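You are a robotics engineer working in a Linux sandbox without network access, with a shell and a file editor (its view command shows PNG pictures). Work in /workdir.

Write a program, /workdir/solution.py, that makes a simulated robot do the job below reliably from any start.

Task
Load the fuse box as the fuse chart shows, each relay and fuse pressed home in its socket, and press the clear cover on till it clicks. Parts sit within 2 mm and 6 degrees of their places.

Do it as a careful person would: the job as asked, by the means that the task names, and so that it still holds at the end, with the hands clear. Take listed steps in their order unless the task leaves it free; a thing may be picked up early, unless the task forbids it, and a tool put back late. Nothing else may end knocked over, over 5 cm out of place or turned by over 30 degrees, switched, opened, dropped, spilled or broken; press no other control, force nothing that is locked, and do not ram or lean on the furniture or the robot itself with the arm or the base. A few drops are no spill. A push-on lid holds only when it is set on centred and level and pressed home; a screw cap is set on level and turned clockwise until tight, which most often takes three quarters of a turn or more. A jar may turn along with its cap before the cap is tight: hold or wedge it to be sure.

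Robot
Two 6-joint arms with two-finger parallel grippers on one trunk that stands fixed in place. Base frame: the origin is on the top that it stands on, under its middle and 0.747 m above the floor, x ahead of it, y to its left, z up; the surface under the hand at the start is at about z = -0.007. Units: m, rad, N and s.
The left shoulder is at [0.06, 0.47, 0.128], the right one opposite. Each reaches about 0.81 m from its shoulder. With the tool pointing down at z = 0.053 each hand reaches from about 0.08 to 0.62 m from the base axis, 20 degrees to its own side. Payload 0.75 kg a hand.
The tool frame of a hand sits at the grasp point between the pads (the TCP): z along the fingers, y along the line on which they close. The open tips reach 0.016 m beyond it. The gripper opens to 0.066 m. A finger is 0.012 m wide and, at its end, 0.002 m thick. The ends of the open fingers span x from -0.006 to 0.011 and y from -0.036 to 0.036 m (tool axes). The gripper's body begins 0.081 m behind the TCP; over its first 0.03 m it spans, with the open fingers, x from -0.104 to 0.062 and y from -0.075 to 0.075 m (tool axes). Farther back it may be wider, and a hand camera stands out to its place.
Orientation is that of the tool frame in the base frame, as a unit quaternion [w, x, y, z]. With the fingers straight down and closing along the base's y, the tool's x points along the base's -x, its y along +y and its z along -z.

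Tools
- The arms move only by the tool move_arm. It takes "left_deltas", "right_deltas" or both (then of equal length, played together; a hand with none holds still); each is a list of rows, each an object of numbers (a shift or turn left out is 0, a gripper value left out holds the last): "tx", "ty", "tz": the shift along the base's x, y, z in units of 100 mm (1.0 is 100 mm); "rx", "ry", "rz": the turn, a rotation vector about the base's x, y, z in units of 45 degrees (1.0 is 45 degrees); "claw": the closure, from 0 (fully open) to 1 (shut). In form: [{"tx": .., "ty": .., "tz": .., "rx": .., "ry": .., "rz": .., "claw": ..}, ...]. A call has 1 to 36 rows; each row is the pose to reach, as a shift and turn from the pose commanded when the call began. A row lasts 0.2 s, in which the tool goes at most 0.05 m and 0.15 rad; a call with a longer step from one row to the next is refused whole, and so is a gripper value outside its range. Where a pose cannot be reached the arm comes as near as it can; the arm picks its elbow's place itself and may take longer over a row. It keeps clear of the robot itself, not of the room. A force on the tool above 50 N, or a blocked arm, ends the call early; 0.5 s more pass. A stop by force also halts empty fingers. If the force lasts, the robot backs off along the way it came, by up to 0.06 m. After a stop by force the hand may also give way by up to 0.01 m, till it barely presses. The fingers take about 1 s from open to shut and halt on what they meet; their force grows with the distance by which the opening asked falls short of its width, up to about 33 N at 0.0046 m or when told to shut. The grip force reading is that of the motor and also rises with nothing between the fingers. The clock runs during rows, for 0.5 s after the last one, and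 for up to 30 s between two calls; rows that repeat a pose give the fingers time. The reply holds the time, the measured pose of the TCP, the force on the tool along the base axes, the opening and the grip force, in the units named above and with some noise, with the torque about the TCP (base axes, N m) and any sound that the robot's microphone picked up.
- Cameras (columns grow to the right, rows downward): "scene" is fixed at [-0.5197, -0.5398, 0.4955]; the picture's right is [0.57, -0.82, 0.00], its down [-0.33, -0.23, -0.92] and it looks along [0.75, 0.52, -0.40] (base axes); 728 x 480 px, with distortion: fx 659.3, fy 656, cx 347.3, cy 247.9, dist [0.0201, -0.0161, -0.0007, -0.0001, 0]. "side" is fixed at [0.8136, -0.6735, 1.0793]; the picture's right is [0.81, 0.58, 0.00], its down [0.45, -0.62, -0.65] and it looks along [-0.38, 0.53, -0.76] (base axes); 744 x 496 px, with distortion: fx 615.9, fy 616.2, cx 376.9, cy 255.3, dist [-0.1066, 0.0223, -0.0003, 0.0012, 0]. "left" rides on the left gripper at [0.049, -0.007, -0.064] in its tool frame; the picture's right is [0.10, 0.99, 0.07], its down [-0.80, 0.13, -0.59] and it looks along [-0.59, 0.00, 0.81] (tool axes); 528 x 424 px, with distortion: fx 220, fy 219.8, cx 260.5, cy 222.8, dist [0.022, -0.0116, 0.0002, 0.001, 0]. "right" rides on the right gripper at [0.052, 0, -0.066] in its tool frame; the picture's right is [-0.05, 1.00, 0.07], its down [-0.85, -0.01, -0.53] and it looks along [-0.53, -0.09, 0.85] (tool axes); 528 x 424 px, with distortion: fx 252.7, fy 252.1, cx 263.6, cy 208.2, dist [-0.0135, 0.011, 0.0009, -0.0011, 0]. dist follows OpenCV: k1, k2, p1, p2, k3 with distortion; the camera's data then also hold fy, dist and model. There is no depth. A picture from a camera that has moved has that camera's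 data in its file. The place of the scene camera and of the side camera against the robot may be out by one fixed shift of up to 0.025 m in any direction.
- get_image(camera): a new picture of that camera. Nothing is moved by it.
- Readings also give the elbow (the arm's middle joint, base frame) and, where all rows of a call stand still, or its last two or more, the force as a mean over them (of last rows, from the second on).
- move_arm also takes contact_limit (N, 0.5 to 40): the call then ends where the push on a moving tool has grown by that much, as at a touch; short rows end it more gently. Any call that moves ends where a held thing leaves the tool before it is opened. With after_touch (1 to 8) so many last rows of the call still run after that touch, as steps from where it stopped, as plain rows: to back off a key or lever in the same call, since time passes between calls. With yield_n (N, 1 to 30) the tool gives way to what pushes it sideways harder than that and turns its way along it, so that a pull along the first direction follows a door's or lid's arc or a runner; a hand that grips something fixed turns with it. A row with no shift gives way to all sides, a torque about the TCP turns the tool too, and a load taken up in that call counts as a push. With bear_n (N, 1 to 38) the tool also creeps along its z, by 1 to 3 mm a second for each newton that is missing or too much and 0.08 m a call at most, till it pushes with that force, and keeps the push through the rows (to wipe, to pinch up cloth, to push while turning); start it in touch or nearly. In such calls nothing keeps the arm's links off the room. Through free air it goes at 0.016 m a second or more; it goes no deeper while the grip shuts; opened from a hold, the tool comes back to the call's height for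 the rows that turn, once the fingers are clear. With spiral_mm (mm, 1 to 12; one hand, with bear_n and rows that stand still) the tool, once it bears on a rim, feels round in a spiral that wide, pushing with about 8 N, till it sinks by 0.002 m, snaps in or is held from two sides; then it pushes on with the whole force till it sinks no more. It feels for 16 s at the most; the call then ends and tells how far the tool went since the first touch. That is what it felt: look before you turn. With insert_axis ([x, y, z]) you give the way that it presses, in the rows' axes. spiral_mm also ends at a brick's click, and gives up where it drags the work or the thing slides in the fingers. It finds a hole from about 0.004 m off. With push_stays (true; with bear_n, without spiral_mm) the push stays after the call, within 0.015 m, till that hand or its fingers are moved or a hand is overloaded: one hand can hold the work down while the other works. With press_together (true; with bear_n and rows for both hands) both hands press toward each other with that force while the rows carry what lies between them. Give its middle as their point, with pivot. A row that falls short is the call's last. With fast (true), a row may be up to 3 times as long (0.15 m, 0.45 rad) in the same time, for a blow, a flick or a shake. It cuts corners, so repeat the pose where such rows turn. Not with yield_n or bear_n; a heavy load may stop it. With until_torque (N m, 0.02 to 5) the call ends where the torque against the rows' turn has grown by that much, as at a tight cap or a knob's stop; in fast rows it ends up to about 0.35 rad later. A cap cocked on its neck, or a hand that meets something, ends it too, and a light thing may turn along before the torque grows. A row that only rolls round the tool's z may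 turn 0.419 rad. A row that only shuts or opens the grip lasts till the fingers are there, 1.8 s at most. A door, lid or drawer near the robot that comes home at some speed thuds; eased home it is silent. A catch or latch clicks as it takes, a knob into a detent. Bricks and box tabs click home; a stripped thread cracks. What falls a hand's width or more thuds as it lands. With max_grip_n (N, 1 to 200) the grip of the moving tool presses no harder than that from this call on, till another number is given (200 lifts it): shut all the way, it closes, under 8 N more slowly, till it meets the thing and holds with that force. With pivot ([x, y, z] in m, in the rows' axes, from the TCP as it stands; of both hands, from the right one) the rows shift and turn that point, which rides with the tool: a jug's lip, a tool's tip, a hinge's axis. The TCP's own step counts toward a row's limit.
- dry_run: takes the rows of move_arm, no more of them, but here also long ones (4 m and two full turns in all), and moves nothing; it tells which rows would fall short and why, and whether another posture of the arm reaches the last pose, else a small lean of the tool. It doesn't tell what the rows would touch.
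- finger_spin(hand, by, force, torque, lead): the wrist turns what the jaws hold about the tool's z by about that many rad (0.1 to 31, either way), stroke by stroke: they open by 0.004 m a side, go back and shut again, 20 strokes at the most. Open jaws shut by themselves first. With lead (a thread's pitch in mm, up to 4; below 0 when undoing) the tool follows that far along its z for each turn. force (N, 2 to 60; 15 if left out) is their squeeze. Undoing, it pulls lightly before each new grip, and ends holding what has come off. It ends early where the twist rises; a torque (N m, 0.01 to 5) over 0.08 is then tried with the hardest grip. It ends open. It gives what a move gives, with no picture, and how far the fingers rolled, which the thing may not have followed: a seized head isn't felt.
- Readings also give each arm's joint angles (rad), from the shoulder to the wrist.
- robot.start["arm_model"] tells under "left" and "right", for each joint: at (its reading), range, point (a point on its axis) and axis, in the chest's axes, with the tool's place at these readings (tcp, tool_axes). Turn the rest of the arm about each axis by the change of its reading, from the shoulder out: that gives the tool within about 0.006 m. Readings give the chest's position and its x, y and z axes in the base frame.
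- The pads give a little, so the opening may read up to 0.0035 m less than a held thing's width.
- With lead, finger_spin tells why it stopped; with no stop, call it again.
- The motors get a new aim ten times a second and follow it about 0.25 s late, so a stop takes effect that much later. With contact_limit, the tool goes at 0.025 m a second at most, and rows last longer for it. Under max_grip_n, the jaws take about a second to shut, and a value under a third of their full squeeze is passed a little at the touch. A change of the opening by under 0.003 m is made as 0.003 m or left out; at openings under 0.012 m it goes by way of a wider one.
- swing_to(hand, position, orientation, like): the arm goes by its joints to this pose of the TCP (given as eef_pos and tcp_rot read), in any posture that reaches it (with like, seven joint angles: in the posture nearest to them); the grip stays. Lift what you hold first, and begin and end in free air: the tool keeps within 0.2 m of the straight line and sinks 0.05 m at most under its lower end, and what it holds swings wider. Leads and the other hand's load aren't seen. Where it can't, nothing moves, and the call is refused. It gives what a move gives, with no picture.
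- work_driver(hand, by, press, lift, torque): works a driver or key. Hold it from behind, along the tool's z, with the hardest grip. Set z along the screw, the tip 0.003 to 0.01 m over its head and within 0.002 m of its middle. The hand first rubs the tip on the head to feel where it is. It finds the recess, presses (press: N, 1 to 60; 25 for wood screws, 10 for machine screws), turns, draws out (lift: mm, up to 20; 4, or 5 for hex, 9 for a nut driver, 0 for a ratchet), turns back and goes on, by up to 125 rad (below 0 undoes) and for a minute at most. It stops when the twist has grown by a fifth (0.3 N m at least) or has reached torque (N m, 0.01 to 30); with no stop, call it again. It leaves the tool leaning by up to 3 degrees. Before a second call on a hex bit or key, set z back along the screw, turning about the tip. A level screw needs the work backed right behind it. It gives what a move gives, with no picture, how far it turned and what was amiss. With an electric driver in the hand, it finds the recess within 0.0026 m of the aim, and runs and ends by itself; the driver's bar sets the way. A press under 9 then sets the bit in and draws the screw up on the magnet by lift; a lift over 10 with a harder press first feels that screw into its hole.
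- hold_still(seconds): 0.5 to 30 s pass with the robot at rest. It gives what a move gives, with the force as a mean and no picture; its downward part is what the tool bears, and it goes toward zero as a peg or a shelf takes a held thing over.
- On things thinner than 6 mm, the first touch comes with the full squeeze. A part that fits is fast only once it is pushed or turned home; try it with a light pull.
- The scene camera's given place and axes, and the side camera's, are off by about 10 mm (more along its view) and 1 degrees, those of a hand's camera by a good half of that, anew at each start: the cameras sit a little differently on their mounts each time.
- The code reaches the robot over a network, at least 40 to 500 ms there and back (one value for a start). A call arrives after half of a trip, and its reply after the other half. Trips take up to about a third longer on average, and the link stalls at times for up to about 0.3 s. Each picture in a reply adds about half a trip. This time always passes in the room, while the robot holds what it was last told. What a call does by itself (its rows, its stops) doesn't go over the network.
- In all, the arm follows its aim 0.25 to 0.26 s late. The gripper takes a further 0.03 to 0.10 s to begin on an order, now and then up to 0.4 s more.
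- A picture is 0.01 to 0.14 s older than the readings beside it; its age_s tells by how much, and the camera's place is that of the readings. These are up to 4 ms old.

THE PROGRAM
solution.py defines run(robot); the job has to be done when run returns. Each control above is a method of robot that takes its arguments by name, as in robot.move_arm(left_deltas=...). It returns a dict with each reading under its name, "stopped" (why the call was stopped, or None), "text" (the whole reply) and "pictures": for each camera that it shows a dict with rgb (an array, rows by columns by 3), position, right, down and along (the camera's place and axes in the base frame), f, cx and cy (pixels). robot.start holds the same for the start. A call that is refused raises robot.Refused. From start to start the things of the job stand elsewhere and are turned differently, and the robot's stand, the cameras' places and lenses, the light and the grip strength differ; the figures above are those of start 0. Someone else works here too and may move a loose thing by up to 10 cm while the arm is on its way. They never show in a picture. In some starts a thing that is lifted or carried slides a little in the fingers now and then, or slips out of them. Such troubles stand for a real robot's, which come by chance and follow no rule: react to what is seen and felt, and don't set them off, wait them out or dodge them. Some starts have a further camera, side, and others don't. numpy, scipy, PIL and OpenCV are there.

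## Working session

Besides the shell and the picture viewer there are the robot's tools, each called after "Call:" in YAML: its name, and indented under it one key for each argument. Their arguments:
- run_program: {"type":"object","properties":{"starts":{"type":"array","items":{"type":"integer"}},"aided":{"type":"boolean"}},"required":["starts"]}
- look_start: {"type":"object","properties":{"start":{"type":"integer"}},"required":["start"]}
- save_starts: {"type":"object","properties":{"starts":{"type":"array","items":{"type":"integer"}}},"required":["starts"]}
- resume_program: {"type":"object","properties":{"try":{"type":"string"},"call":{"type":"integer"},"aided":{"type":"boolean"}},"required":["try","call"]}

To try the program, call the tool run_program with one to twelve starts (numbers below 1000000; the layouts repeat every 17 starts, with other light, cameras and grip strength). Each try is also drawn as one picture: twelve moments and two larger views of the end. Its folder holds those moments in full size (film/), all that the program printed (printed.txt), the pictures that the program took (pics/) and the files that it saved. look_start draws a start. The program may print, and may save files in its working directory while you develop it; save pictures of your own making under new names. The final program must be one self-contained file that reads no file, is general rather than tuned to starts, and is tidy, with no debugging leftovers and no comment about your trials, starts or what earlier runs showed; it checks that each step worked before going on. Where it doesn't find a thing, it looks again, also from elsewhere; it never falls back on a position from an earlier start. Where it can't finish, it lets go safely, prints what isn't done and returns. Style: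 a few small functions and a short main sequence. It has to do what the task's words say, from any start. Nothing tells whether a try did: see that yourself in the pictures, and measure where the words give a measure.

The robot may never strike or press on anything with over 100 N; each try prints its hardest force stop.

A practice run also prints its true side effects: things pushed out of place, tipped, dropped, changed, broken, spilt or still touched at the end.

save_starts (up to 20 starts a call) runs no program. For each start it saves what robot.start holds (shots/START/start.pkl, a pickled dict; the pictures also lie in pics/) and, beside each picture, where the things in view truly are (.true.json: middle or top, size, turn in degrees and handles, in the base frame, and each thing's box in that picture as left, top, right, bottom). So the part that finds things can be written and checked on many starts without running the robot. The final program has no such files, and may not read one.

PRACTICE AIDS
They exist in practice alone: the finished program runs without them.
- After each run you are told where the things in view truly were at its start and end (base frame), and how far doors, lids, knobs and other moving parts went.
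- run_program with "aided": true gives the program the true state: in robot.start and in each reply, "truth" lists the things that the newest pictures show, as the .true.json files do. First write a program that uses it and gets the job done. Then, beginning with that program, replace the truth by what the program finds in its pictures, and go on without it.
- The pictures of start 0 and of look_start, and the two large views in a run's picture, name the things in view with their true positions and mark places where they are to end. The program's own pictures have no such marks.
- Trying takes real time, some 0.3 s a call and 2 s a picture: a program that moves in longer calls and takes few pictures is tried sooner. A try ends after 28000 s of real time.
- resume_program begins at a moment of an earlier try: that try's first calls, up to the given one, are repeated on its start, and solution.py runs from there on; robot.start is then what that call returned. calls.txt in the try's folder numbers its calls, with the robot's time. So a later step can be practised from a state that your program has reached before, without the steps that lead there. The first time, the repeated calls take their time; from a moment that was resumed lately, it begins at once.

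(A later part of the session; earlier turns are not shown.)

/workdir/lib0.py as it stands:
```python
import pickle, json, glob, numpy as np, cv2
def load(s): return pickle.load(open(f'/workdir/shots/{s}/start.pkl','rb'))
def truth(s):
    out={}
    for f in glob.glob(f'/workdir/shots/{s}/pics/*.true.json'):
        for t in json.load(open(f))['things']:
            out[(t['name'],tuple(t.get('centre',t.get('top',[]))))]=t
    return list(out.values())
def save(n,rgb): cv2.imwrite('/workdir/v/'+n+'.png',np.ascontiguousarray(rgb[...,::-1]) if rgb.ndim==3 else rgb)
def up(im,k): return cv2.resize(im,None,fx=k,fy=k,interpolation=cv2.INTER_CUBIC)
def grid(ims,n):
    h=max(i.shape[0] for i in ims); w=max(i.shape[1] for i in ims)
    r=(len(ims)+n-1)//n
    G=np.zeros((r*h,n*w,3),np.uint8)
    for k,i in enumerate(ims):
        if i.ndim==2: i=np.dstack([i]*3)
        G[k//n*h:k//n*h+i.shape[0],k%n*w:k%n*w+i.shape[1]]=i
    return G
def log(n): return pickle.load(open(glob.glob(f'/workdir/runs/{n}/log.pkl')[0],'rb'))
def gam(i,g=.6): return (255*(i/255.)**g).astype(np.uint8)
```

```bash
cd /workdir && cat src/f_bench.py src/g_plan.py
```

```text
# ---------------------------------------------------------------- what stands where

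BOX, LEDGE, COVER, HANDLE = (212, 138, 30), 22, (212, 138, 54), (59, 10, 20)
RACKS = [((214, 164), [("power", 60 * i, 54.5) for i in (-1, 0, 1)] + [("micro", 30 * i, 4.5) for i in (-1, 1)]
          + [("large", 42 * i, -42.5) for i in range(-2, 3)]),
         ((216, 71), [("small", 34 * (i - 2.5), 5.6) for i in range(6)])]

Fit = namedtuple("Fit", "sure T centre like tone")


def votes(views, z):
    """For each colour, a map of the share of the pictures that show it at this height."""
    tally, cells = np.zeros((len(LABELS), *CELLS), np.float32), np.indices(CELLS)
    for view in views:
        warp = view.K @ inv(view.T)[:3] @ [[0, CELL, CORNER[0]], [CELL, 0, CORNER[1]], [0, 0, z], [0, 0, 1]]
        labels = cv2.warpPerspective(labels_of(view), warp, CELLS[::-1], flags=cv2.WARP_INVERSE_MAP)
        slope = ((GRID - view.T[:2, 3])**2).sum(2) / (view.T[2, 3] - z)**2
        ahead = warp[2, 0] * cells[1] + warp[2, 1] * cells[0] + warp[2, 2] > 0
        tally[labels, *cells] += ahead / (1 + slope)**3
    return dict(zip(LABELS[1:], tally[1:] / (tally[1:].sum(0) + 0.05)))


def best_views(views, point, count=6):
    """The nearest and steepest pictures that show a point."""
    showing = [v for v in views if labels_at(v, point + lattice((-.015, -.015, 0), (.015, .015, 0), 1)[None]).all()]
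    showing.sort(key=lambda v: norm((v.T[:3, 3] - point) * (2, 2, 1)))
    return showing[:2] + [v for v in showing[2:count] if unit(v.T[:3, 3] - point)[2] > 0.6]


def table_top(bare):
    """The cells within the outline of the bare table."""
    cells = np.argwhere(ndimage.binary_opening(bare & (abs(GRID - (0.35, 0)) < (0.5, 0.68)).all(2), np.ones((15, 15))))
    return cv2.fillConvexPoly(np.zeros(CELLS, np.uint8), cv2.convexHull(np.int32(cells[:, ::-1])), 1) > 0


def find_slab(evidence, size, z):
    """The level pose at which a rectangle covers most of a map."""
    best = (-np.inf, None)
    for angle in np.radians(np.arange(0, 180, 3)):
        patch = np.zeros((81, 81), np.float32)
        corners = carry(spin(Z, angle), lattice(-size / 2, size / 2, 1))[:, 1::-1] / CELL / 2 + 40
        cv2.fillConvexPoly(patch, cv2.convexHull(np.int32(corners * 16)), 1, shift=4)
        _, cover, _, at = cv2.minMaxLoc(cv2.filter2D(np.float32(evidence[::2, ::2]), -1, patch / patch.sum()))
        if cover > best[0]:
            best = cover, pose((*GRID[2 * at[1], 2 * at[0]], z), Z * angle)
    return best[1]


def match_marks(marks, T, reach):
    """The level pose near another at which marked edges lie on the most contrast."""
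    shifts, turns = lattice((-reach, -reach, 0), (reach, reach, 0), 0.0015), np.arange(-8 * reach, 8 * reach, 0.017)
    contrast = np.zeros((len(turns), len(shifts)))
    for (i, turn), (view, image, points, _, outward) in product(enumerate(turns), marks):
        sides = [carry(T @ spin(Z, turn), points + outward * out)[::2] + shifts[:, None] for out in (-MM, MM)]
        fall = np.subtract(*(sample(image, view.pixels(side)) for side in sides))
        contrast[i] += np.tanh(fall / 30 if fall.ndim == 2 else norm(fall, axis=2) / 80).sum(1)
    turn, shift = divmod(contrast.argmax(), len(shifts))
    return pose(shifts[shift]) @ T @ spin(Z, turns[turn])


def fit_marks(marks, T):
    """Lays marked edges onto their images; gives the pose and the share of them that is found."""
    x, spread = np.zeros(6), (0.003, 0.003, 0.0005, 0.002, 0.002, 0.03)
    for reach in (4, 2, 1.5):
        now, found = nudged(T, x), []
        for view, image, points, along, outward in marks:
            uv, normal, fall = edges_near(view, image, carry(now, points), along @ now[:3, :3].T, outward @ now[:3, :3].T, reach)
            found.append((view, *(a[fall > 5] for a in (points, uv, normal))))
        x = least_squares(lambda x: np.r_[edge_misses(found, nudged(T, x)), x / spread / 2], x, x_scale=spread,
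                          loss="cauchy", f_scale=reach / 4, max_nfev=12).x
    T = nudged(T, x)
    return T, np.sum(abs(edge_misses(found, T)) < 0.7) / max(sum(len(mark[2]) for mark in marks), 60)


def socket_blocks(sockets):
    return [(x, y, 0, *SOCKET_TOP[kind], z, worth()) for kind, _, (x, y, z) in sockets]


def raise_heights(heights, thing):
    """Enters a thing into a map of heights."""
    for corners in carry(thing.T, thing.corners):
        patch = np.zeros(CELLS, np.uint8)
        cv2.fillConvexPoly(patch, cv2.convexHull(np.int32((corners[:, :2] - CORNER)[:, ::-1] / CELL * 16)), 1, shift=4)
        np.maximum(heights, corners[:, 2].max(), out=heights, where=patch > 0)


class Cover(Shape):
    """The clear cover with its handle; its rim goes round the box's deck as a blade goes into a slot."""

    def __init__(self, scale):
        super().__init__([(0, 0, 0, *COVER, worth(0, tint=1)), (0, 0, COVER[2], *HANDLE, worth(black=1))], scale)
        self.name, self.socket, self.blade = "cover", pose(Z * LEDGE * MM * scale), (BOX[2] - LEDGE) * MM * scale
        self.centre, self.size, self.rest = self.middles[1], np.ptp(self.corners, axis=(0, 1)), None


class Bench:
    """The table and all that is on it."""

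    def __init__(self, arms, box, scale):
        self.arms, self.scale, self.table, self.random = arms, scale, box[2, 3], np.random.default_rng(0)
        self.doubted, self.stale, self.rounds, self.setbacks = [], False, 0, 0
        self.parts = [Part(*socket, scale) for socket in SOCKETS]
        self.box = Shape([(0, 0, 0, *BOX, worth()), (0, 0, 0, 248, 26, 5, worth()), *socket_blocks(SOCKETS)], scale)
        self.box.T, self.cover, self.fixed, self.ground, self.bare = box, Cover(scale), None, None, None

    def heights(self, things, ground=None):
        heights = np.full(CELLS, self.table, np.float32) if ground is None else ground.copy()
        for thing in things:
            if thing.T is not None:
                raise_heights(heights, thing)
        return heights

    def space(self, without=None):
        return Space(self.heights([t for t in (self.box, self.cover, *self.parts) if t is not without], self.fixed))

    def nearest(self, T):
        return min(self.arms, key=lambda arm: norm(T[:3, 3] - shoulder(arm.side)))

    def whim(self):
        """Noise for the costs of choices, so that one that has failed is not made over and over."""
        return self.random.normal() * min(self.setbacks, 4)

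    def take_stock(self, views):
        """Finds the box, signs, racks, cover and loose parts in the pictures."""
        floor, top = votes(views, self.table), votes(views, self.table + 0.03)
        self.bare = floor["table"] + floor["tint"] > 0.4
        near = norm(GRID - self.box.T[:2, 3], axis=2) < 0.26
        slab = find_slab((top["black"] - top["table"] - top["tint"] - top["white"]) * near, self.box.halves[0] * 2, self.table)
        self.box.T = max(slab, slab @ spin(Z, np.pi), key=lambda T: T[:, 0] @ self.box.T[:, 0])
        self.track_box(best_views(views, slab[:3, 3], 4), 0.021)
        boxed = self.heights([self.box]) > self.table + MM
        tinted = sum(level["tint"] - 3 * level["table"] for level in (floor, votes(views, self.table + 0.055)))
        self.cover.T = self.settle(self.cover, views, find_slab(tinted * ~boxed, self.cover.halves[0] * 2, self.table))[0]
        signs, racks, white = self.sign_heights(floor), [], votes(views, self.table + 0.01)
        field = table_top(self.bare) & (robot_heights() < 0.04) & (signs < self.table + 0.002)
        white = np.where(field & ~boxed, white["white"] + white["grey"] - 2 * white["table"], -1)
        for size, places in RACKS:
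            racks.append(self.find_rack(views, white, size, places))
            white[self.heights(racks) > self.table + MM] = -1
        self.fixed = self.heights(racks, np.maximum(robot_heights(), signs))
        self.ground = np.where(field, self.heights([self.box], self.fixed), self.table)
        self.find_parts(views, field)
        self.stale = False

    def box_marks(self, view):
        """The edges of the sockets and of the bright seated parts that a picture shows, each with the image to find them in."""
        T, arm = self.box.T, view.arm
        screens = [(part, T @ part.socket) for part in self.parts if part.seated]
        outlines = [np.array(part.outline(view, S)) for part, S in screens if part.colour != "black"]
        screens += [(arm.load, arm.place(view.q) @ arm.held)] if arm.load is not None else []
        sockets = box_edges() * [[[self.scale]], [[1]], [[1]]]
        parts = (np.hstack([sockets[:, :0], *outlines]) - [[T[:3, 3]], [0 * X], [0 * X]]) @ T[:3, :3]
        for image, edges in ((view.rgb.mean(2, dtype=np.float32), sockets), (np.float32(view.rgb), parts)):
            points = carry(T, edges[0] + (edges[2] + Z / 2) * 0.2 * MM)
            hidden = [thing.crossings(view, S, carry(inv(S), points))[1] @ thing.opaque for thing, S in (*screens, (self.box, T))]
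            if len(points) and (free := ~np.any(hidden, 0) & (labels_at(view, points[None])[0] > 0)).any():
                yield view, image, *edges[:, free]

    def track_box(self, views, reach=0.009):
        """Finds the box, which slides easily, within a reach of where it was."""
        marks = [mark for view in views for mark in self.box_marks(view)]
        T, share = max((fit_marks(marks, T) for T in (self.box.T, match_marks(marks, self.box.T, reach))), key=lambda fit: fit[1])
        log('  box', (T - self.box.T)[:3, 3] * 1e3, np.degrees(turn_of(T @ inv(self.box.T))[2]), share, sum(len(mark[2]) for mark in marks))  # DEV
        if share < (0.2 if views[0].arm.load is self.cover else 0.3):
            self.stale = True
            raise Trouble("the box is not where it was")
        self.box.T = pose((*T[:2, 3], self.table), Z * heading(T[:, 0]))
        for thing in (*self.parts, self.cover):
            thing.T = self.box.T @ thing.socket if thing.seated else thing.T
        return T

    def settle(self, shape, views, T):
        """Refines the pose of a big thing that stands level."""
        near = best_views(views, T[:3, 3], 8)
        fits = [refine_pose(shape, near, T @ pose(shift), (0.02, 0.02, 3e-4, 1e-3, 1e-3, 0.1), (6, 4, 3, 2, 1.5))
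                for shift in lattice((-0.006, -0.006, 0), (0.006, 0.006, 0), 0.0061)]
        log('settle', max(f[1] for f in fits), (max(fits, key=lambda fit: fit[1])[0] - T)[:3, 3] * 1e3)  # DEV
        return max(fits, key=lambda fit: fit[1])

    def sign_heights(self, floor):
        """The signs lean back from where the table is last seen."""
        seen = ndimage.binary_opening(floor["table"] + floor["tint"] > 0.3, np.ones((3, 3)))
        pieces, _ = ndimage.label(ndimage.grey_opening(~seen & (GRID[..., 0] > 0.36), (25, 25)))
        sign = np.isin(pieces, pieces[-1]) & (pieces > 0)
        rise = np.minimum(np.cumsum(np.maximum.accumulate(sign), 0) * CELL * 1.9, 0.32)
        return self.table + ndimage.maximum_filter1d(rise, 9, 1)

    def find_rack(self, views, white, size, places):
        sockets = [(kind, None, np.array([x, y, BLADE[kind][2] + 11.5])) for kind, x, y in places]
        rack = Shape([(0, 0, 0, *size, 10, worth()), *socket_blocks(sockets)], self.scale)
        T = self.settle(rack, views, find_slab(white, rack.halves[0] * 2, self.table))[0]
        edges = box_edges(sockets) * [[[self.scale]], [[1]], [[1]]]
        marks = [(view, view.rgb.mean(2, dtype=np.float32), *edges) for view in best_views(views, T[:3, 3], 4)]
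        rack.T = max((fit_marks(marks, T @ spin(Z, turn)) for turn in (0, np.pi)), key=lambda fit: fit[1])[0]
        log('rack', [round(fit_marks(marks, T @ spin(Z, turn))[1], 2) for turn in (0, np.pi)], (rack.T - T)[:3, 3] * 1e3)  # DEV
        return rack

    def spots(self, levels, label, field):
        """Where a part of this colour may be."""
        maps = np.array([ndimage.uniform_filter(level[label], 7 if label in ("black", "grey") else 4)
                         for level in levels.values()])
        evidence = maps.max(0) * field
        if label in ("black", "grey"):
            evidence *= ndimage.maximum_filter(np.max([level["warm"] for level in levels.values()], 0) * field, 25) > 0.35
        evidence = ndimage.gaussian_filter(evidence, 2) - ndimage.uniform_filter(evidence, 45)
        for _ in range(26 if label == "warm" else 14):
            i, j = np.unravel_index(evidence.argmax(), CELLS)
            if evidence[i, j] > 0.12:
                around = maps[:, i - 8:i + 9, j - 8:j + 9]
                yield np.r_[GRID[i, j], list(levels)[(around**3).sum((1, 2)).argmax()]]
            evidence[norm(GRID - GRID[i, j], axis=2) < 0.02] = 0

    def find_parts(self, views, field):
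        """Shares out among the loose parts the fits that no surer one overlaps."""
        loose, fits, kept = [part for part in self.parts if not part.seated], [], []
        levels = {z: votes(views, z) for z in self.table + np.array([4, 13, 22, 33, 46][:4 + self.rounds]) * MM}
        # Nothing lies on the box until something has been carried over it.
        taken = self.heights([p for p in self.parts if p.seated] if self.rounds else [self.box]) > self.table + 0.02
        for like in {part.looks: part for part in loose}.values():
            for spot in self.spots(levels, like.looks[1], field & ~ndimage.binary_dilation(taken, iterations=2)):
                if near := best_views(views, spot):
                    T, sure = fit_part(like, near, spot, self.ground)
                    if not taken[cell_of(carry(T, like.centre))]:
                        fits.append(Fit(sure, T, carry(T, like.centre), like, like.tone_in(near, T)))
        for fit in sorted(fits, key=lambda fit: -fit.sure):
            if all(norm(fit.centre - k.centre) > 0.35 * (fit.like.size[0] + k.like.size[0]) for k in kept):
                kept.append(fit)
        merit = np.full((len(loose), len(kept) + len(loose)), 0.15)
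        for (i, part), (j, fit) in product(enumerate(loose), enumerate(kept)):
            doubts = sum(name == part.name and norm(place - fit.centre) < 0.02 for name, place in self.doubted)
            merit[i, j] = (part.looks == fit.like.looks) * (fit.sure * 0.6**doubts - ((fit.tone - part.tone) / 35)**2)
        for part, j in zip(loose, linear_sum_assignment(-merit)[1]):
            part.T = kept[j].T if j < len(kept) else None
            if part.T is not None: part.sure, part.off = kept[j].sure, kept[j].tone - part.tone  # DEV
        log('  spare', [(k.like.looks, round(k.sure, 2)) for k in kept if k.sure > .3 and not any(p.T is k.T for p in loose)])  # DEV


# ---------------------------------------------------------------- choosing grips

TIP = finger_point(1, 0, 0, 0.5, 0)
STEEPEST = np.radians(56)
DETOUR = 6  # the cost of setting a part down and taking it anew
HAND_TREE = KDTree(HAND_POINTS)
SIDE = lattice((0, -0.475, -0.475), (0, 0.475, 0.475), 0.05)


@dataclass(eq=False)
class Grip:
    """The tool's pose in a thing's frame, and the thing's axis that it closes along."""
    T: np.ndarray
    width: float
    cost: float
    axis: int
    rough: bool = False


def pad_overlap(part, T, axis):
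    """The area of a part's side that a pad covers, given the tool's pose in the part's frame."""
    x, _, z = carry(inv(T), part.centre + SIDE[:, np.roll(range(3), axis)] * part.size).T
    return np.mean((z < TIP[2]) & (abs(x - TIP[0]) < 5 * MM + 0.2 * (TIP[2] - z))) * part.size.prod() / part.size[axis]


@lru_cache
def grips_on(part):
    """All the ways to pinch a part; shallow, off-centre and lengthwise ones cost more."""
    grips = []
    for axis, angle, flip in product(range(3), np.radians(np.arange(0, 360, 5)), (1, -1)):
        closing, u, v = np.roll(np.eye(3), -axis, 0)
        inward = np.cos(angle) * u + np.sin(angle) * v
        R = np.column_stack([np.cross(flip * closing, inward), flip * closing, inward])
        room = part.size * (0.45, 0.43, 0.25) - abs(R[:, 0]) * 5 * MM
        deepest = np.sign(inward) * np.minimum(abs(inward) * 7 * MM, np.where(abs(inward) > 0.4, room, 1))
        depth = 1 / max(abs(inward) / part.size)
        for back, aside in product((0, 0.22, 0.42), (0, -0.3, 0.3)):
            T = np.eye(4)
            T[:3, :3] = R
            T[:3, 3] = (part.centre + deepest - back * depth * inward + aside * R[:, 0] / max(abs(R[:, 0]) / part.size)
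                        - R @ TIP - closing * Z * part.blade / 2)
            cost = 6 * back + 5 * abs(aside) + (0, 1.5, 5)[axis] - 0.4 * R[2, 0]
            grips.append(Grip(T, part.size[axis] + closing[2] * part.blade, cost, axis))
    return [grip for grip in grips if pad_overlap(part, grip.T, grip.axis) > 12.5 * MM**2]


def seat_for(bench, space, arm, part, held, spare=1):
    """The way round in which a part held like this can be stuck into its socket with some room to spare, or None."""
    fingers = finger_points(part.size[abs(held[1, :3]).argmax()] + 0.003)
    for turn in (np.eye(4), spin(Z, np.pi)):
        T = bench.box.T @ part.socket @ turn @ pose(Z * 0.003 * (1 - spare)) @ inv(held)
        if (abs(held[1, 2]) < 0.3 and -T[2, 2] > np.cos(STEEPEST + 0.05 * (1 - spare)) and space.admits(arm, T, gap=0.003)
                and space.gap(carry(T, fingers), 0) > 0 and space.opens_upward(arm, raised(T, part.blade), fingers)):
            return turn
    return None


def finger_gap(points, width):
    """How far points in a tool's frame keep from its fingers."""
    x, out, up = points[:, 0], abs(points[:, 1]) - width / 2, TIP[2] - points[:, 2]
    return np.max([-up, x - 8.5 * MM - 0.27 * up, -x - 1.5 * MM - 0.44 * up, -out, out - MM - 0.3 * up], 0).min()


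@lru_cache
def head_grips(part):
    leans = np.cos(np.radians([0, 15, 30]))
    return [grip for grip in grips_on(part) if grip.cost < 3.5 and abs(leans + grip.T[2, 2]).min() < 1e-6]


class Ways:
    """What it takes to get a part from a grip into its socket."""

    def __init__(self, bench, part):
        self.bench, self.part, self.space = bench, part, bench.space(part)
        self.straight = lru_cache(None)(self.straight)

    def straight(self, arm, grip):
        """The cost of going straight there; a stretched arm costs, and so does a lean, most where the part can pivot."""
        turn = seat_for(self.bench, self.space, arm, self.part, inv(grip.T))
        if turn is None:
            return np.inf
        elbow = arm.solve(self.bench.box.T @ self.part.socket @ turn @ grip.T)[2]
        pivots = 0 if grip.axis else 14 if "fuse" in self.part.name else 4
        return (6 + pivots) * (1 + grip.T[2, 2]) + 4 * max(1.0 - elbow, 0)

    def as_held(self, arm):
        return self.straight(arm, Grip(inv(arm.held), arm.width(), 0, abs(arm.held[1, :3]).argmax()))

    def by_other_hand(self, arm, held, width):
        """The grips with which the other hand can take over a part held like this, with their costs, the best first."""
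        options = []
        for grip in head_grips(self.part):
            if abs(grip.T[:3, 1] @ held[1, :3]) < 0.6 and grip.T[:3, 2] @ held[2, :3] < 0.2:
                cost = 0.7 + grip.cost / 3 + self.straight(arm.other, grip)
                fingers = np.vstack([finger_points(grip.width + spare) for spare in (0, 0.012)])
                if cost < np.inf and (room := finger_gap(carry(held @ grip.T, fingers), width)) > 1.2 * MM:
                    options.append((cost + max(1.8 - room / MM / 2, 0), grip))
        return ((cost, grip) for cost, grip in sorted(options, key=lambda option: option[0])
                if HAND_TREE.query(carry(held @ grip.T, HAND_POINTS), distance_upper_bound=0.022)[0].min() > 1)

    def cost(self, arm, grip):
        second = next(self.by_other_hand(arm, inv(grip.T), grip.width - MM), [np.inf])[0]
        return min(second, self.straight(arm, grip) + max(grip.cost, 0) / 2)


def snugness(space, T, width):
    """What the fingers' nearness to other things costs, and the best opening to come down with."""
    options = []
    for spare, cost in ((0.011, 0), (0.007, 0.8), (0.004, 2.5)):
        points = carry(T, finger_points(width + spare))
        hits = np.clip([-space.gap(points, aside) / MM - 1.5 for aside in (0, 2, 4)], 0, None)
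        options.append((cost + np.minimum(hits, 2) @ (2, 1, 0.5) + hits[0], width + spare))
    return min(options)


def gets_down(space, arm, T, opening, spare=0.008):
    fingers = finger_points(opening)
    return (space.opens_upward(arm, raised(T, 0.01), fingers)
            and space.allows(arm, space.above(arm, raised(T, 0.01), fingers), T, width=opening, spare=spare))


def choose_rough_grip(bench, part):
    """A pinch across the middle of a part, any way round, that only serves to fetch it from an awkward place."""
    space, middle = bench.space(part), carry(part.T, Z * (part.size[2] - part.blade) / 2)
    bearings = heading(way_out(part.T)) + np.radians(sorted(range(-180, 180, 12), key=abs))
    for short, wide, bearing, lean, flip, arm in product((-2, 1, 4), (False, True), bearings, (0.5, 0.15), (np.pi, 0), bench.arms):
        T = pose(middle, Z * bearing) @ pose(X * short * MM, Y * lean) @ spin(Z, flip) @ DOWN @ pose(-TIP)
        width = np.ptp(carry(inv(T) @ part.T, part.corners)[..., 1])
        opening = OPEN if wide else width + 0.007
        if (space.admits(arm, T) and space.gap(carry(T, finger_points(opening)), 0) > -0.003
                and gets_down(space, arm, T, opening, 0)):
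            log('  grip', arm.name, 'rough', short, wide, np.degrees(bearing), lean, flip)  # DEV
            return arm, Grip(inv(part.T) @ T, width, 0, 2, rough=True), opening
    raise Trouble(f"the {part.name} cannot be gripped where it lies")


def choose_grip(bench, part):
    """The arm, grip and opening to take a part with; worst are those from which it has to be set down again."""
    ways, options, best = Ways(bench, part), [], np.inf
    space = ways.space
    for grip in sorted(grips_on(part), key=lambda grip: grip.cost):
        T = part.T @ grip.T
        for arm in bench.arms:
            if -T[2, 2] > np.cos(STEEPEST) and space.admits(arm, T):
                cost, opening = snugness(space, T, grip.width)
                cost += grip.cost + 1 + T[2, 2] + 3 * abs(T[2, 1]) + 2 * max(1 - arm.solve(T)[2], 0) + 0.2 * bench.whim()
                cost += space.hides(part, T @ arm.mount) + (min(ways.cost(arm, grip), DETOUR) if cost < best else DETOUR)
                options.append((cost, arm, grip, opening))
                best = min(best, cost)
    for cost, arm, grip, opening in sorted(options, key=lambda option: option[0]):
        if gets_down(space, arm, part.T @ grip.T, opening):
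            log('  grip', arm.name, 'axis', grip.axis, 'cost', cost, grip.cost, 'lean', np.degrees(np.arccos(-0.99999 * (part.T @ grip.T)[2, 2])), 'B' if grip.T[2, 0] > 0 else 'A', opening * 1e3 - grip.width * 1e3)  # DEV
            return arm, grip, opening
    return choose_rough_grip(bench, part)


def choose_cover_grip(bench):
    """The arm and grip that carry the cover most upright, and the way round in which it goes on."""
    cover, space = bench.cover, bench.space(bench.cover)
    halves = (np.eye(4), spin(Z, np.pi))
    for lean in np.radians(sorted(range(-40, 41, 5), key=abs)):
        options = []
        for arm, flip, turn in product(bench.arms, halves, halves):
            grip = pose(cover.centre - Z * (0.007 - 0.005 * abs(lean))) @ flip @ spin(Y, lean) @ DOWN @ pose(-TIP)
            ends = [cover.T @ grip, bench.box.T @ cover.socket @ turn @ grip]
            if all(space.admits(arm, T) and arm.reaches(raised(T, 0.09), 0.15) for T in ends):
                options.append((abs(arm.solve(ends[0]) - arm.solve(ends[1])).max(), arm, grip, turn))
        for _, arm, grip, turn in sorted(options, key=lambda option: option[0]):
            if space.allows(arm, raised(cover.T @ grip, 0.05), cover.T @ grip):
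                log('  cover grip', arm.name, np.degrees(lean))  # DEV
                return arm, Grip(grip, 0.012 * bench.scale, 0, 1), turn
    raise Trouble("no arm reaches both the cover and the box")


def choose_meeting(bench, giver, grip):
    """The pose in which to hold a part out for the other hand to take it with a grip, or None."""
    space, taker = bench.space(), giver.other
    places = lattice((0.17, -0.15, 0.12), (0.42, 0.15, 0.22), 0.05) + Y * taker.side * 0.05
    costs = places[:, 2] + 2 * space.maps[10][cell_of(places)] + norm((places - (0.27, 0, 0))[:, :2], axis=1) / 2
    for lean, place, yaw in product((0.25, 0.6), places[np.argsort(costs)], (0, 0.4, -0.4)):
        P = pose(place, Z * (heading(place - shoulder(taker.side)) + yaw)) @ spin(Y, -lean) @ spin(Z, -heading(-giver.held[2]))
        tools = [(arm, P @ T @ pose(-Z * back)) for arm, T in ((giver, inv(giver.held)), (taker, grip.T)) for back in (0, 0.07)]
        if (all(arm.reaches(T, 0.15) and space.admits(arm, T, finger_points(OPEN), 0.025) for arm, T in tools)
                and space.route(*tools[0], front_points(giver)) is not None):
            return P
    return None


def laid_flat(arm, T):
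    """Tool poses that set the held part on the table about in a pose, each after the angle by which it is left to tip."""
    for flip, steepest in product((0, np.pi), (0.9, 0.65, 0)):
        tool = T @ spin(Z, flip) @ inv(arm.held)
        excess = max(np.arccos(np.clip(-tool[2, 2], -1, 1)) - steepest, 0)
        yield excess, nudged(tool, np.r_[0, 0, 0, unit(np.cross(tool[:3, 2], -Z)) * excess])


def roomy(space, arm, T, width):
    """Whether the hand is at ease with its fingers open at a pose on the table."""
    return (0.25 < norm(T[:3, 3] - shoulder(arm.side)) < 0.62 and arm.reaches(raised(T, 0.05), 0.2) and space.admits(arm, T, gap=0.011)
            and space.gap(carry(T, finger_points(width + 0.014)), 10) > -MM)


def choose_rest(bench, arm):
    """Where to set the held part down so that it is easily brought to its socket, or else right under the parked hand."""
    part, ways = arm.load, Ways(bench, arm.load)
    space, options = ways.space, []
    takers = sorted(((ways.cost(other, grip), other, grip) for grip in grips_on(part) for other in bench.arms
                     if grip.cost < 0.5 and grip.T[1, 2] < -0.69), key=lambda taker: taker[0])
    takers = [taker for taker in takers if taker[0] < 8]
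    free = ndimage.distance_transform_edt(bench.bare & (space.maps[0] < bench.table + MM))[::15, ::15] * CELL
    spots = np.insert(GRID[::15, ::15][free > 0.03], 2, bench.table + part.size[1] / 2, 1)
    costs = 2 * norm(spots - arm.place()[:3, 3], axis=1) + 5 * norm(spots - bench.box.T[:3, 3], axis=1)
    costs += [0.1 * bench.whim() - 80 * min(room, 0.05) for room in free[free > 0.03]]
    front = front_points(arm, arm.width() + 0.014)
    for cost, spot in sorted(zip(costs, spots), key=lambda option: option[0]):
        for yaw in np.radians(np.arange(0, 360, 20)) if len(options) < 300 else ():
            T = pose(spot, Z * yaw) @ LYING
            for excess, tool in sorted(laid_flat(arm, T), key=lambda laid: laid[0]):
                tool = raised(tool, bench.table + MM - carry(tool, front)[:, 2].min())
                if roomy(space, arm, tool, arm.width()):
                    onward = next((more for more, other, grip in takers if roomy(space, other, T @ grip.T, grip.width)), 8)
                    options.append((cost + onward + 4 * excess**2 + 0.2 * abs(arm.solve(tool) - arm.read()).max(), tool))
                    break
    for _, tool in sorted(options, key=lambda option: option[0]):
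        if space.opens_upward(arm, tool, front) and space.allows(arm, space.above(arm, tool, front), tool):
            return tool
    return raised(parked(arm), MM - space.gap(carry(parked(arm), front), 2))
```

```bash
cd /workdir && cat sv2.py; cat old/solution_dev.py; cat ex.py; awk '{print $1,$2,$4}' runs/054_start201/calls.txt | grep swing_to | tr '\n' ';'
```

```text
"sv2.py cols zoom run:a:b:glob ..."
import sys,glob,cv2,numpy as np
from lib0 import save,grid
cols,k=int(sys.argv[1]),float(sys.argv[2]); ims=[]
for s in sys.argv[3:]:
    run,a,b,gl=s.split(':')
    fs=sorted(f for g in gl.split(',') for f in glob.glob('/workdir/runs/%s/snaps/%s.jpg'%(run,g)) if int(a)<=int(f.split('/')[-1][:4])<=int(b))
    I=[cv2.resize(cv2.imread(f)[...,::-1],(int(320*k),)*2,interpolation=cv2.INTER_AREA) for f in fs]
    ims+=I+[I[0]*0]*(-len(I)%cols)
save('p',grid(ims,cols))
import sys; sys.path.insert(0,'/workdir')
from ex import *
def run(robot): full(robot,tries=7,stop=False)
"experiment helpers"
import sys; sys.path.insert(0,'/workdir')
from dev import *
from rec import Rec
import os
BB=[]
def attach(robot,f):
    b=pickle.load(open(f,'rb')); r=Rec(robot); r.n=b.calls; r.G=getattr(b,'G',None)
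    for a in b.arms:
        a.robot=r
        if 'left_eef_pos' in robot.start: a.reply=robot.start
    return b,r
def keep(b):
    r=b.arms[0].robot; b.calls=r.n
    for a in b.arms: a.robot=None
    b.fixed=np.float32(b.fixed); b.ground=np.float32(b.ground)
    pickle.dump(b,open('s%d.pkl'%r.n,'wb'))
    for a in b.arms: a.robot=r
def snap(tag,views,shape,T):
    os.makedirs('snaps',exist_ok=True); a=views[0].arm; R=a.robot
    pickle.dump(dict(tag=tag,n=R.n,arm=a.name,views=[{k:(cv2.imencode('.png',x)[1] if k=='rgb' else x) for k,x in v.__dict__.items() if k not in('arm','labels')}|{'hand':v.arm.name} for v in views],name=shape.name,socket=shape.socket,T=T,prior=shape.T,held=a.held,truth=R.truth,G=R.G,box=BB[-1].box.T,seated=[p.seated for p in BB[-1].parts]),open('data.pkl','ab'))
    for k,v in enumerate(views):
        uv=v.pixels(carry(T,shape.corners.reshape(-1,3))); n=int(np.clip(np.ptp(uv,axis=0).max()*1.7,40,420))
        u=(uv.min(0)+uv.max(0))/2
        if n==420: n,u=528,np.array([264,212])
        im=overlay(v,[shape.outline(v,T)[0]],u,(n,n),max(1,320/n))
        n=getattr(v.arm.robot,'n',0); cv2.putText(im,'%d %s'%(n,tag),(2,16),0,.6,(255,255,0),2); cv2.imwrite('snaps/%04d_%s%d.jpg'%(n,tag,k),im[...,::-1])
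core.snap=snap

def true_box(r):
    t=[t for t in r.truth or [] if t['name']=='fuse box']
    return pose(t[0]['centre'][:2]+[t[0]['foot_top_z'][0]],Z*np.radians(t[0]['yaw'])) if t else None
def anchor(b):
    r=b.arms[0].robot
    if true_box(r) is not None: b.G=r.G=b.box.T@inv(true_box(r))
def truly(arm,thing,T):
    r=arm.robot
    if getattr(r,'G',None) is None or not r.truth or isinstance(thing,Cover): return ''
    if not isinstance(thing,Part): return '| box %s'%((inv(T)@r.G@true_box(r))[:3,3]*1e3).round().astype(int) if true_box(r) is not None else ''
    c=Z*(thing.size[2]-thing.blade)/2; t=min(r.truth,key=lambda t:norm(carry(inv(T)@r.G,np.array(t['centre']))-c)); d=carry(inv(T)@r.G,np.array(t['centre']))-c
    return '| true %s tilt %d/%d'%((d*1e3).round().astype(int),t['tilt'],np.degrees(np.arccos(T[2,2]))+.5) if norm(d)<.025 else '| none'
core.truly=truly
def full(robot,resume=None,only=None,tries=6,stop=True):
    core.TRIES=tries
    if resume: b,r=attach(robot,resume)
    else:
        r=Rec(robot); b=set_up([Arm(r,h) for h in ('left','right')]); anchor(b); keep(b)
    things=[*b.parts,b.cover]; BB.append(b); os.system('cp -n /workdir/core.py core_used.py')
    for i in only or range(17):
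        p=things[i]
        if not p.home and (i<16 or all(p.home for p in b.parts)):
            bring_home(b,p,load_part if i<16 else load_cover); keep(b)
            if stop and not p.home: break
    finish(b); keep(b); print('time',r.time)
1 0.8 swing_to;2 1.6 swing_to;332 425.1 swing_to;333 425.9 swing_to;523 687.1 swing_to;677 897.6 swing_to;1275 1757.8 swing_to;1438 1995.0 swing_to;1525 2106.2 swing_to;1694 2315.4 swing_to;
```

```bash
cd /workdir && cat > pv.py <<'EOF'
"pv.py RUN_start cols scale a b [a b ..]: contact sheet of a run's raw hand pictures"
import sys,glob,cv2,numpy as np
from lib0 import save,grid
run,cols,k=sys.argv[1],int(sys.argv[2]),float(sys.argv[3]); ims=[]
R=list(map(int,sys.argv[4:]))
fs=sorted(glob.glob('/workdir/runs/%s/pics/*.png'%run),key=lambda f:int(f.split('/')[-1].split('_')[0]))
for f in fs:
    n=int(f.split('/')[-1].split('_')[0])
    if any(a<=n<=b for a,b in zip(R[::2],R[1::2])):
        im=cv2.resize(cv2.imread(f)[...,::-1],None,fx=k,fy=k,interpolation=cv2.INTER_AREA).copy()
        cv2.putText(im,f.split('/')[-1][:-4],(2,16),0,.5,(255,255,0),2); ims.append(im)
ims+=[ims[0]*0]*(-len(ims)%cols)
save('p',grid(ims,cols)); print(len(ims))
EOF
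python pv.py 054_start201 4 0.7 322 336 510 530 668 682
```

```text
20
```

View /workdir/v/p.png

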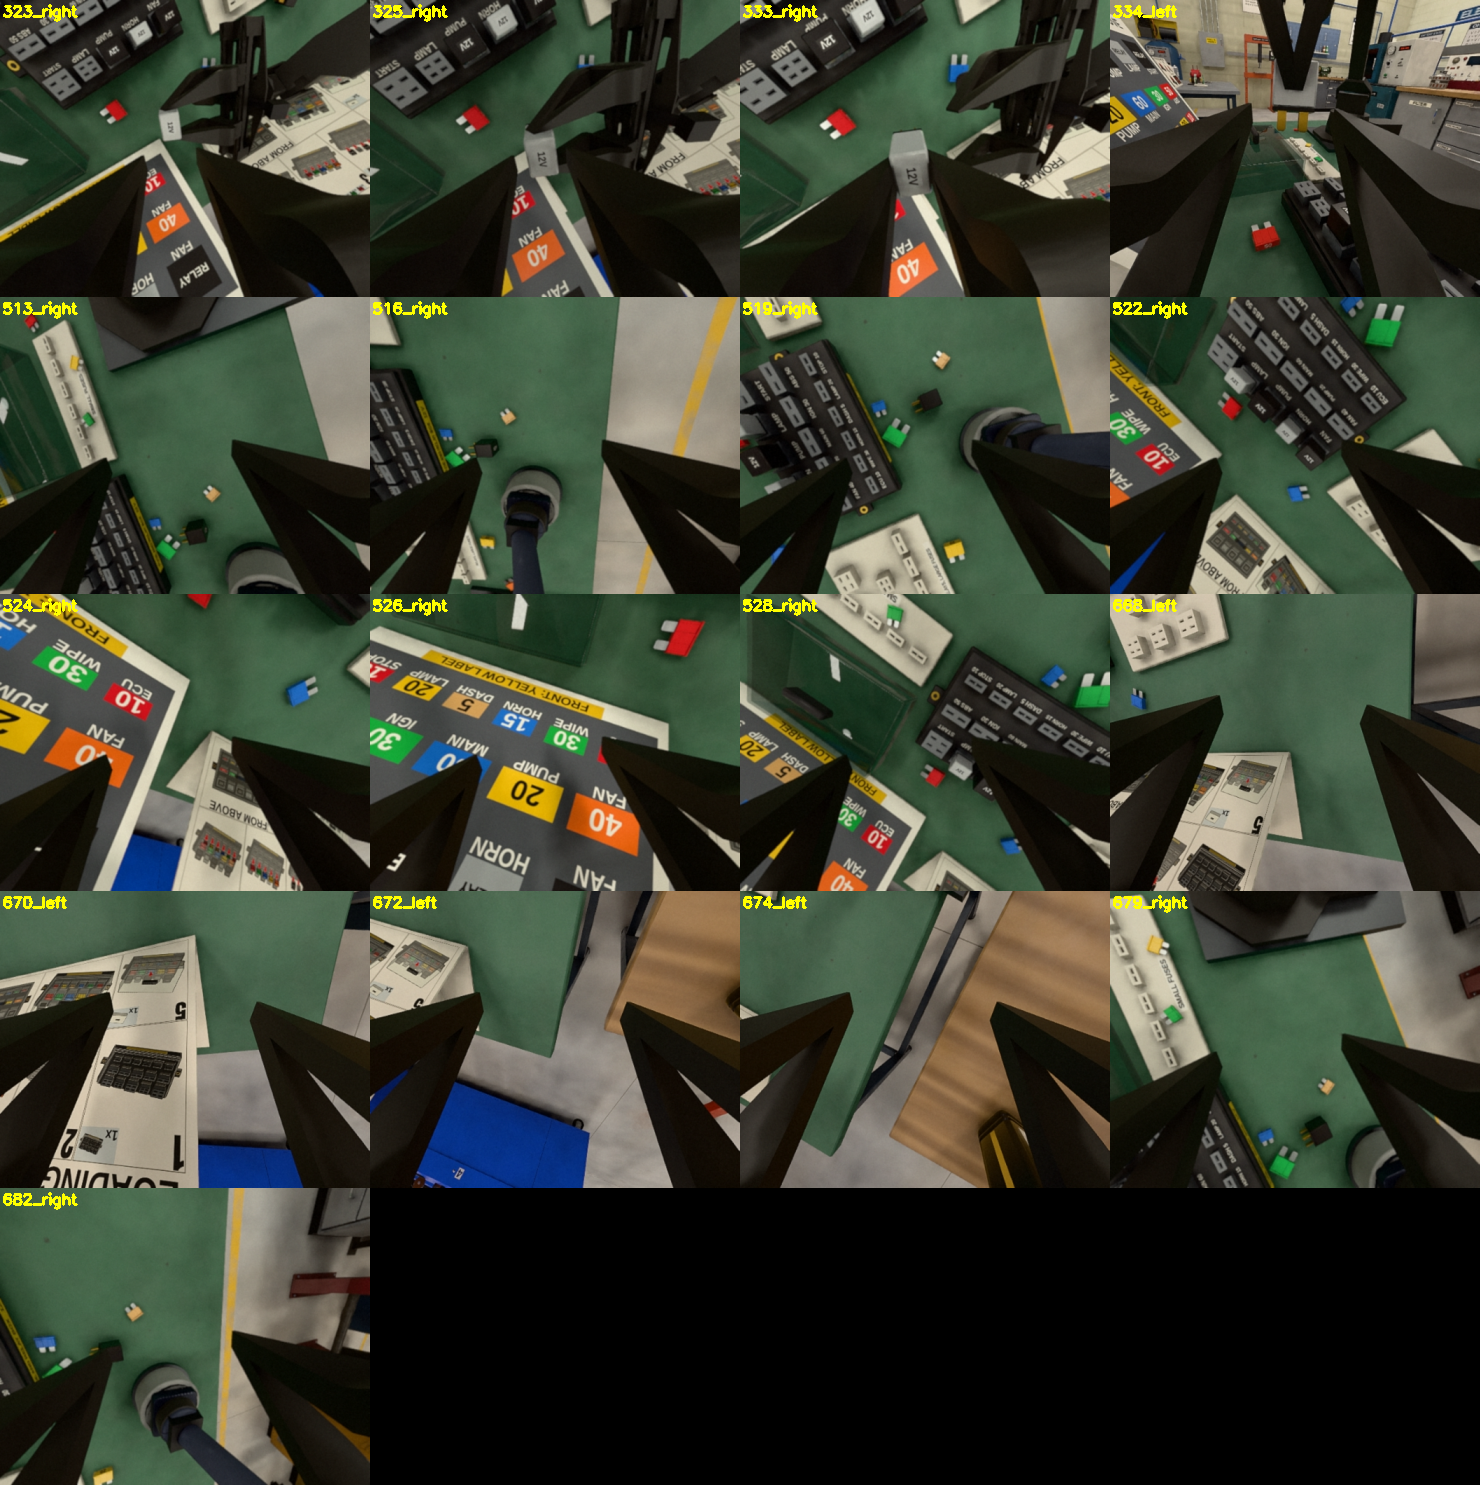

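```bash
cd /workdir && python pv.py 054_start201 6 0.5 345 420
```

```text
30
```

View /workdir/v/p.png

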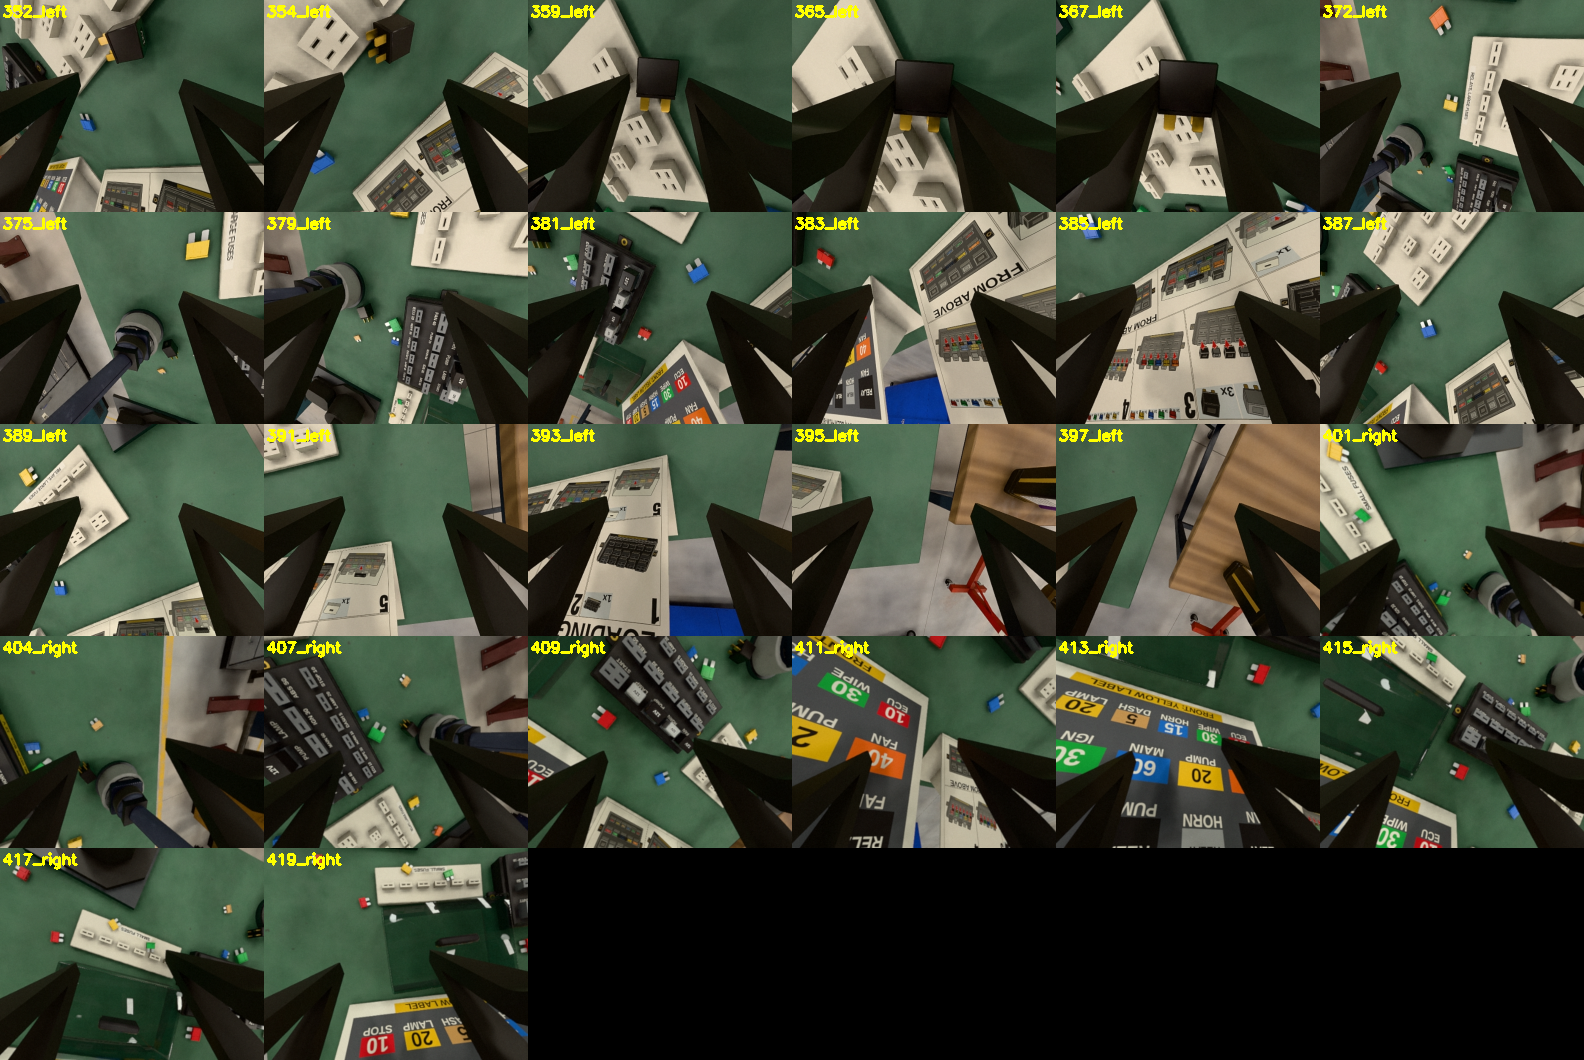

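```bash
cd /workdir && sed -n '328,336p;364,374p' runs/054_start201/calls.txt | tr '\n' ';'; echo; python - <<'EOF'
import re
L=[l.split() for l in open('/workdir/runs/054_start201/calls.txt')]
s=''.join({'move_arm':'m','get_image':'I','dry_run':'d','swing_to':'S'}.get(l[3],'?') for l in L)
for a in range(400,800,100): print(a+1,s[a:a+100])
for a in range(1200,1850,100): print(a+1,s[a:a+100])
EOF
python pv.py 054_start201 6 0.5 420 484 534 650
```

```text
328 418.8 s get_image;329 420.5 s move_arm;330 420.6 s get_image;331 424.3 s move_arm;332 425.1 s swing_to;333 425.9 s swing_to;334 428.3 s move_arm;335 428.4 s get_image;336 428.6 s dry_run;364 456.7 s move_arm;365 456.8 s get_image;366 456.9 s dry_run;367 458.6 s move_arm;368 458.6 s get_image;369 460.3 s move_arm;370 460.4 s get_image;371 462.1 s move_arm;372 462.2 s get_image;373 463.9 s move_arm;374 463.9 s get_image;
401 ddmdmmImmmImIdmmmmmmmdmIdmIdmIdmImmdmIdmIdmIdmImImImIdmIdmImImIdmImdmIdmIdmIdmImImImIdmImImImIdmImmI
501 dmIdmImImdmmmmmImmmmmmSmmmmmmmdmIdmIdmImImImImImImImImIdmIdmIdmIdmImImImImIdmImImImImIdmIdmIdmIdmImd
601 mIdmIdmImImImImIdmImImImImImdmIdmIdmImImImImImImImImImImmImIdmImImdmmImmmmmmSmmmmmmmdmIdmIdmIdmImImI
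701 mIdmIdmImImIdmImdmIdmIdmIdmImImImIdmIdmImImIdmImdmIdmIdmIdmImmImImdmIdmImddmmImmmImImImImImmmmmmIImm
1201 ImImmmmmmmmIImmmImImmmmmmmmmmmmdmIdmImdmmmImmmImImImImImmmmmIImmmImImmmmmmSmmmmmmmmmmmdmIdmImddddddd
1301 ddmmmmmmmImmmImImImImImmmmmIImmmImImmmmmmmmmmmImImdmmmImmImImImImImmmmmmmmIImmmImImmmmmmmmmmmmmImmmm
1401 mmmmmmmmmmdmImIdmIdmImddmdmmmmImmmmmmSmmmmmmmmdmIdmIdmImImImImImImImImImImmdmIdmIdmImImImImImImImImI
1501 mImmIdmImIdmImdmmImmmmmmSmmmmmmmdmIdmIdmImImImImIdmImImImImImdmIdmIdmImImImImImImImImIdmIdmImImIdmIm
1601 ddmmmmmmImmmmmmmdmIdmIdmImImImImIdmImImImIdmImdmIdmIdmImImImImIdmImImImImIdmImImImImmmImmmmmmSmmmmmm
1701 mdmIdmIdmImImImImImImImImImImmIdmIdmImImImImImImImImImImImIdmImImddmdmmImmmmmmmmmmmdmIdmIdmIdmImImIm
1801 IdmIdmImImIdmImmdmIdmIdmIdmImImImIdmIdmImImIdmIm
54
```

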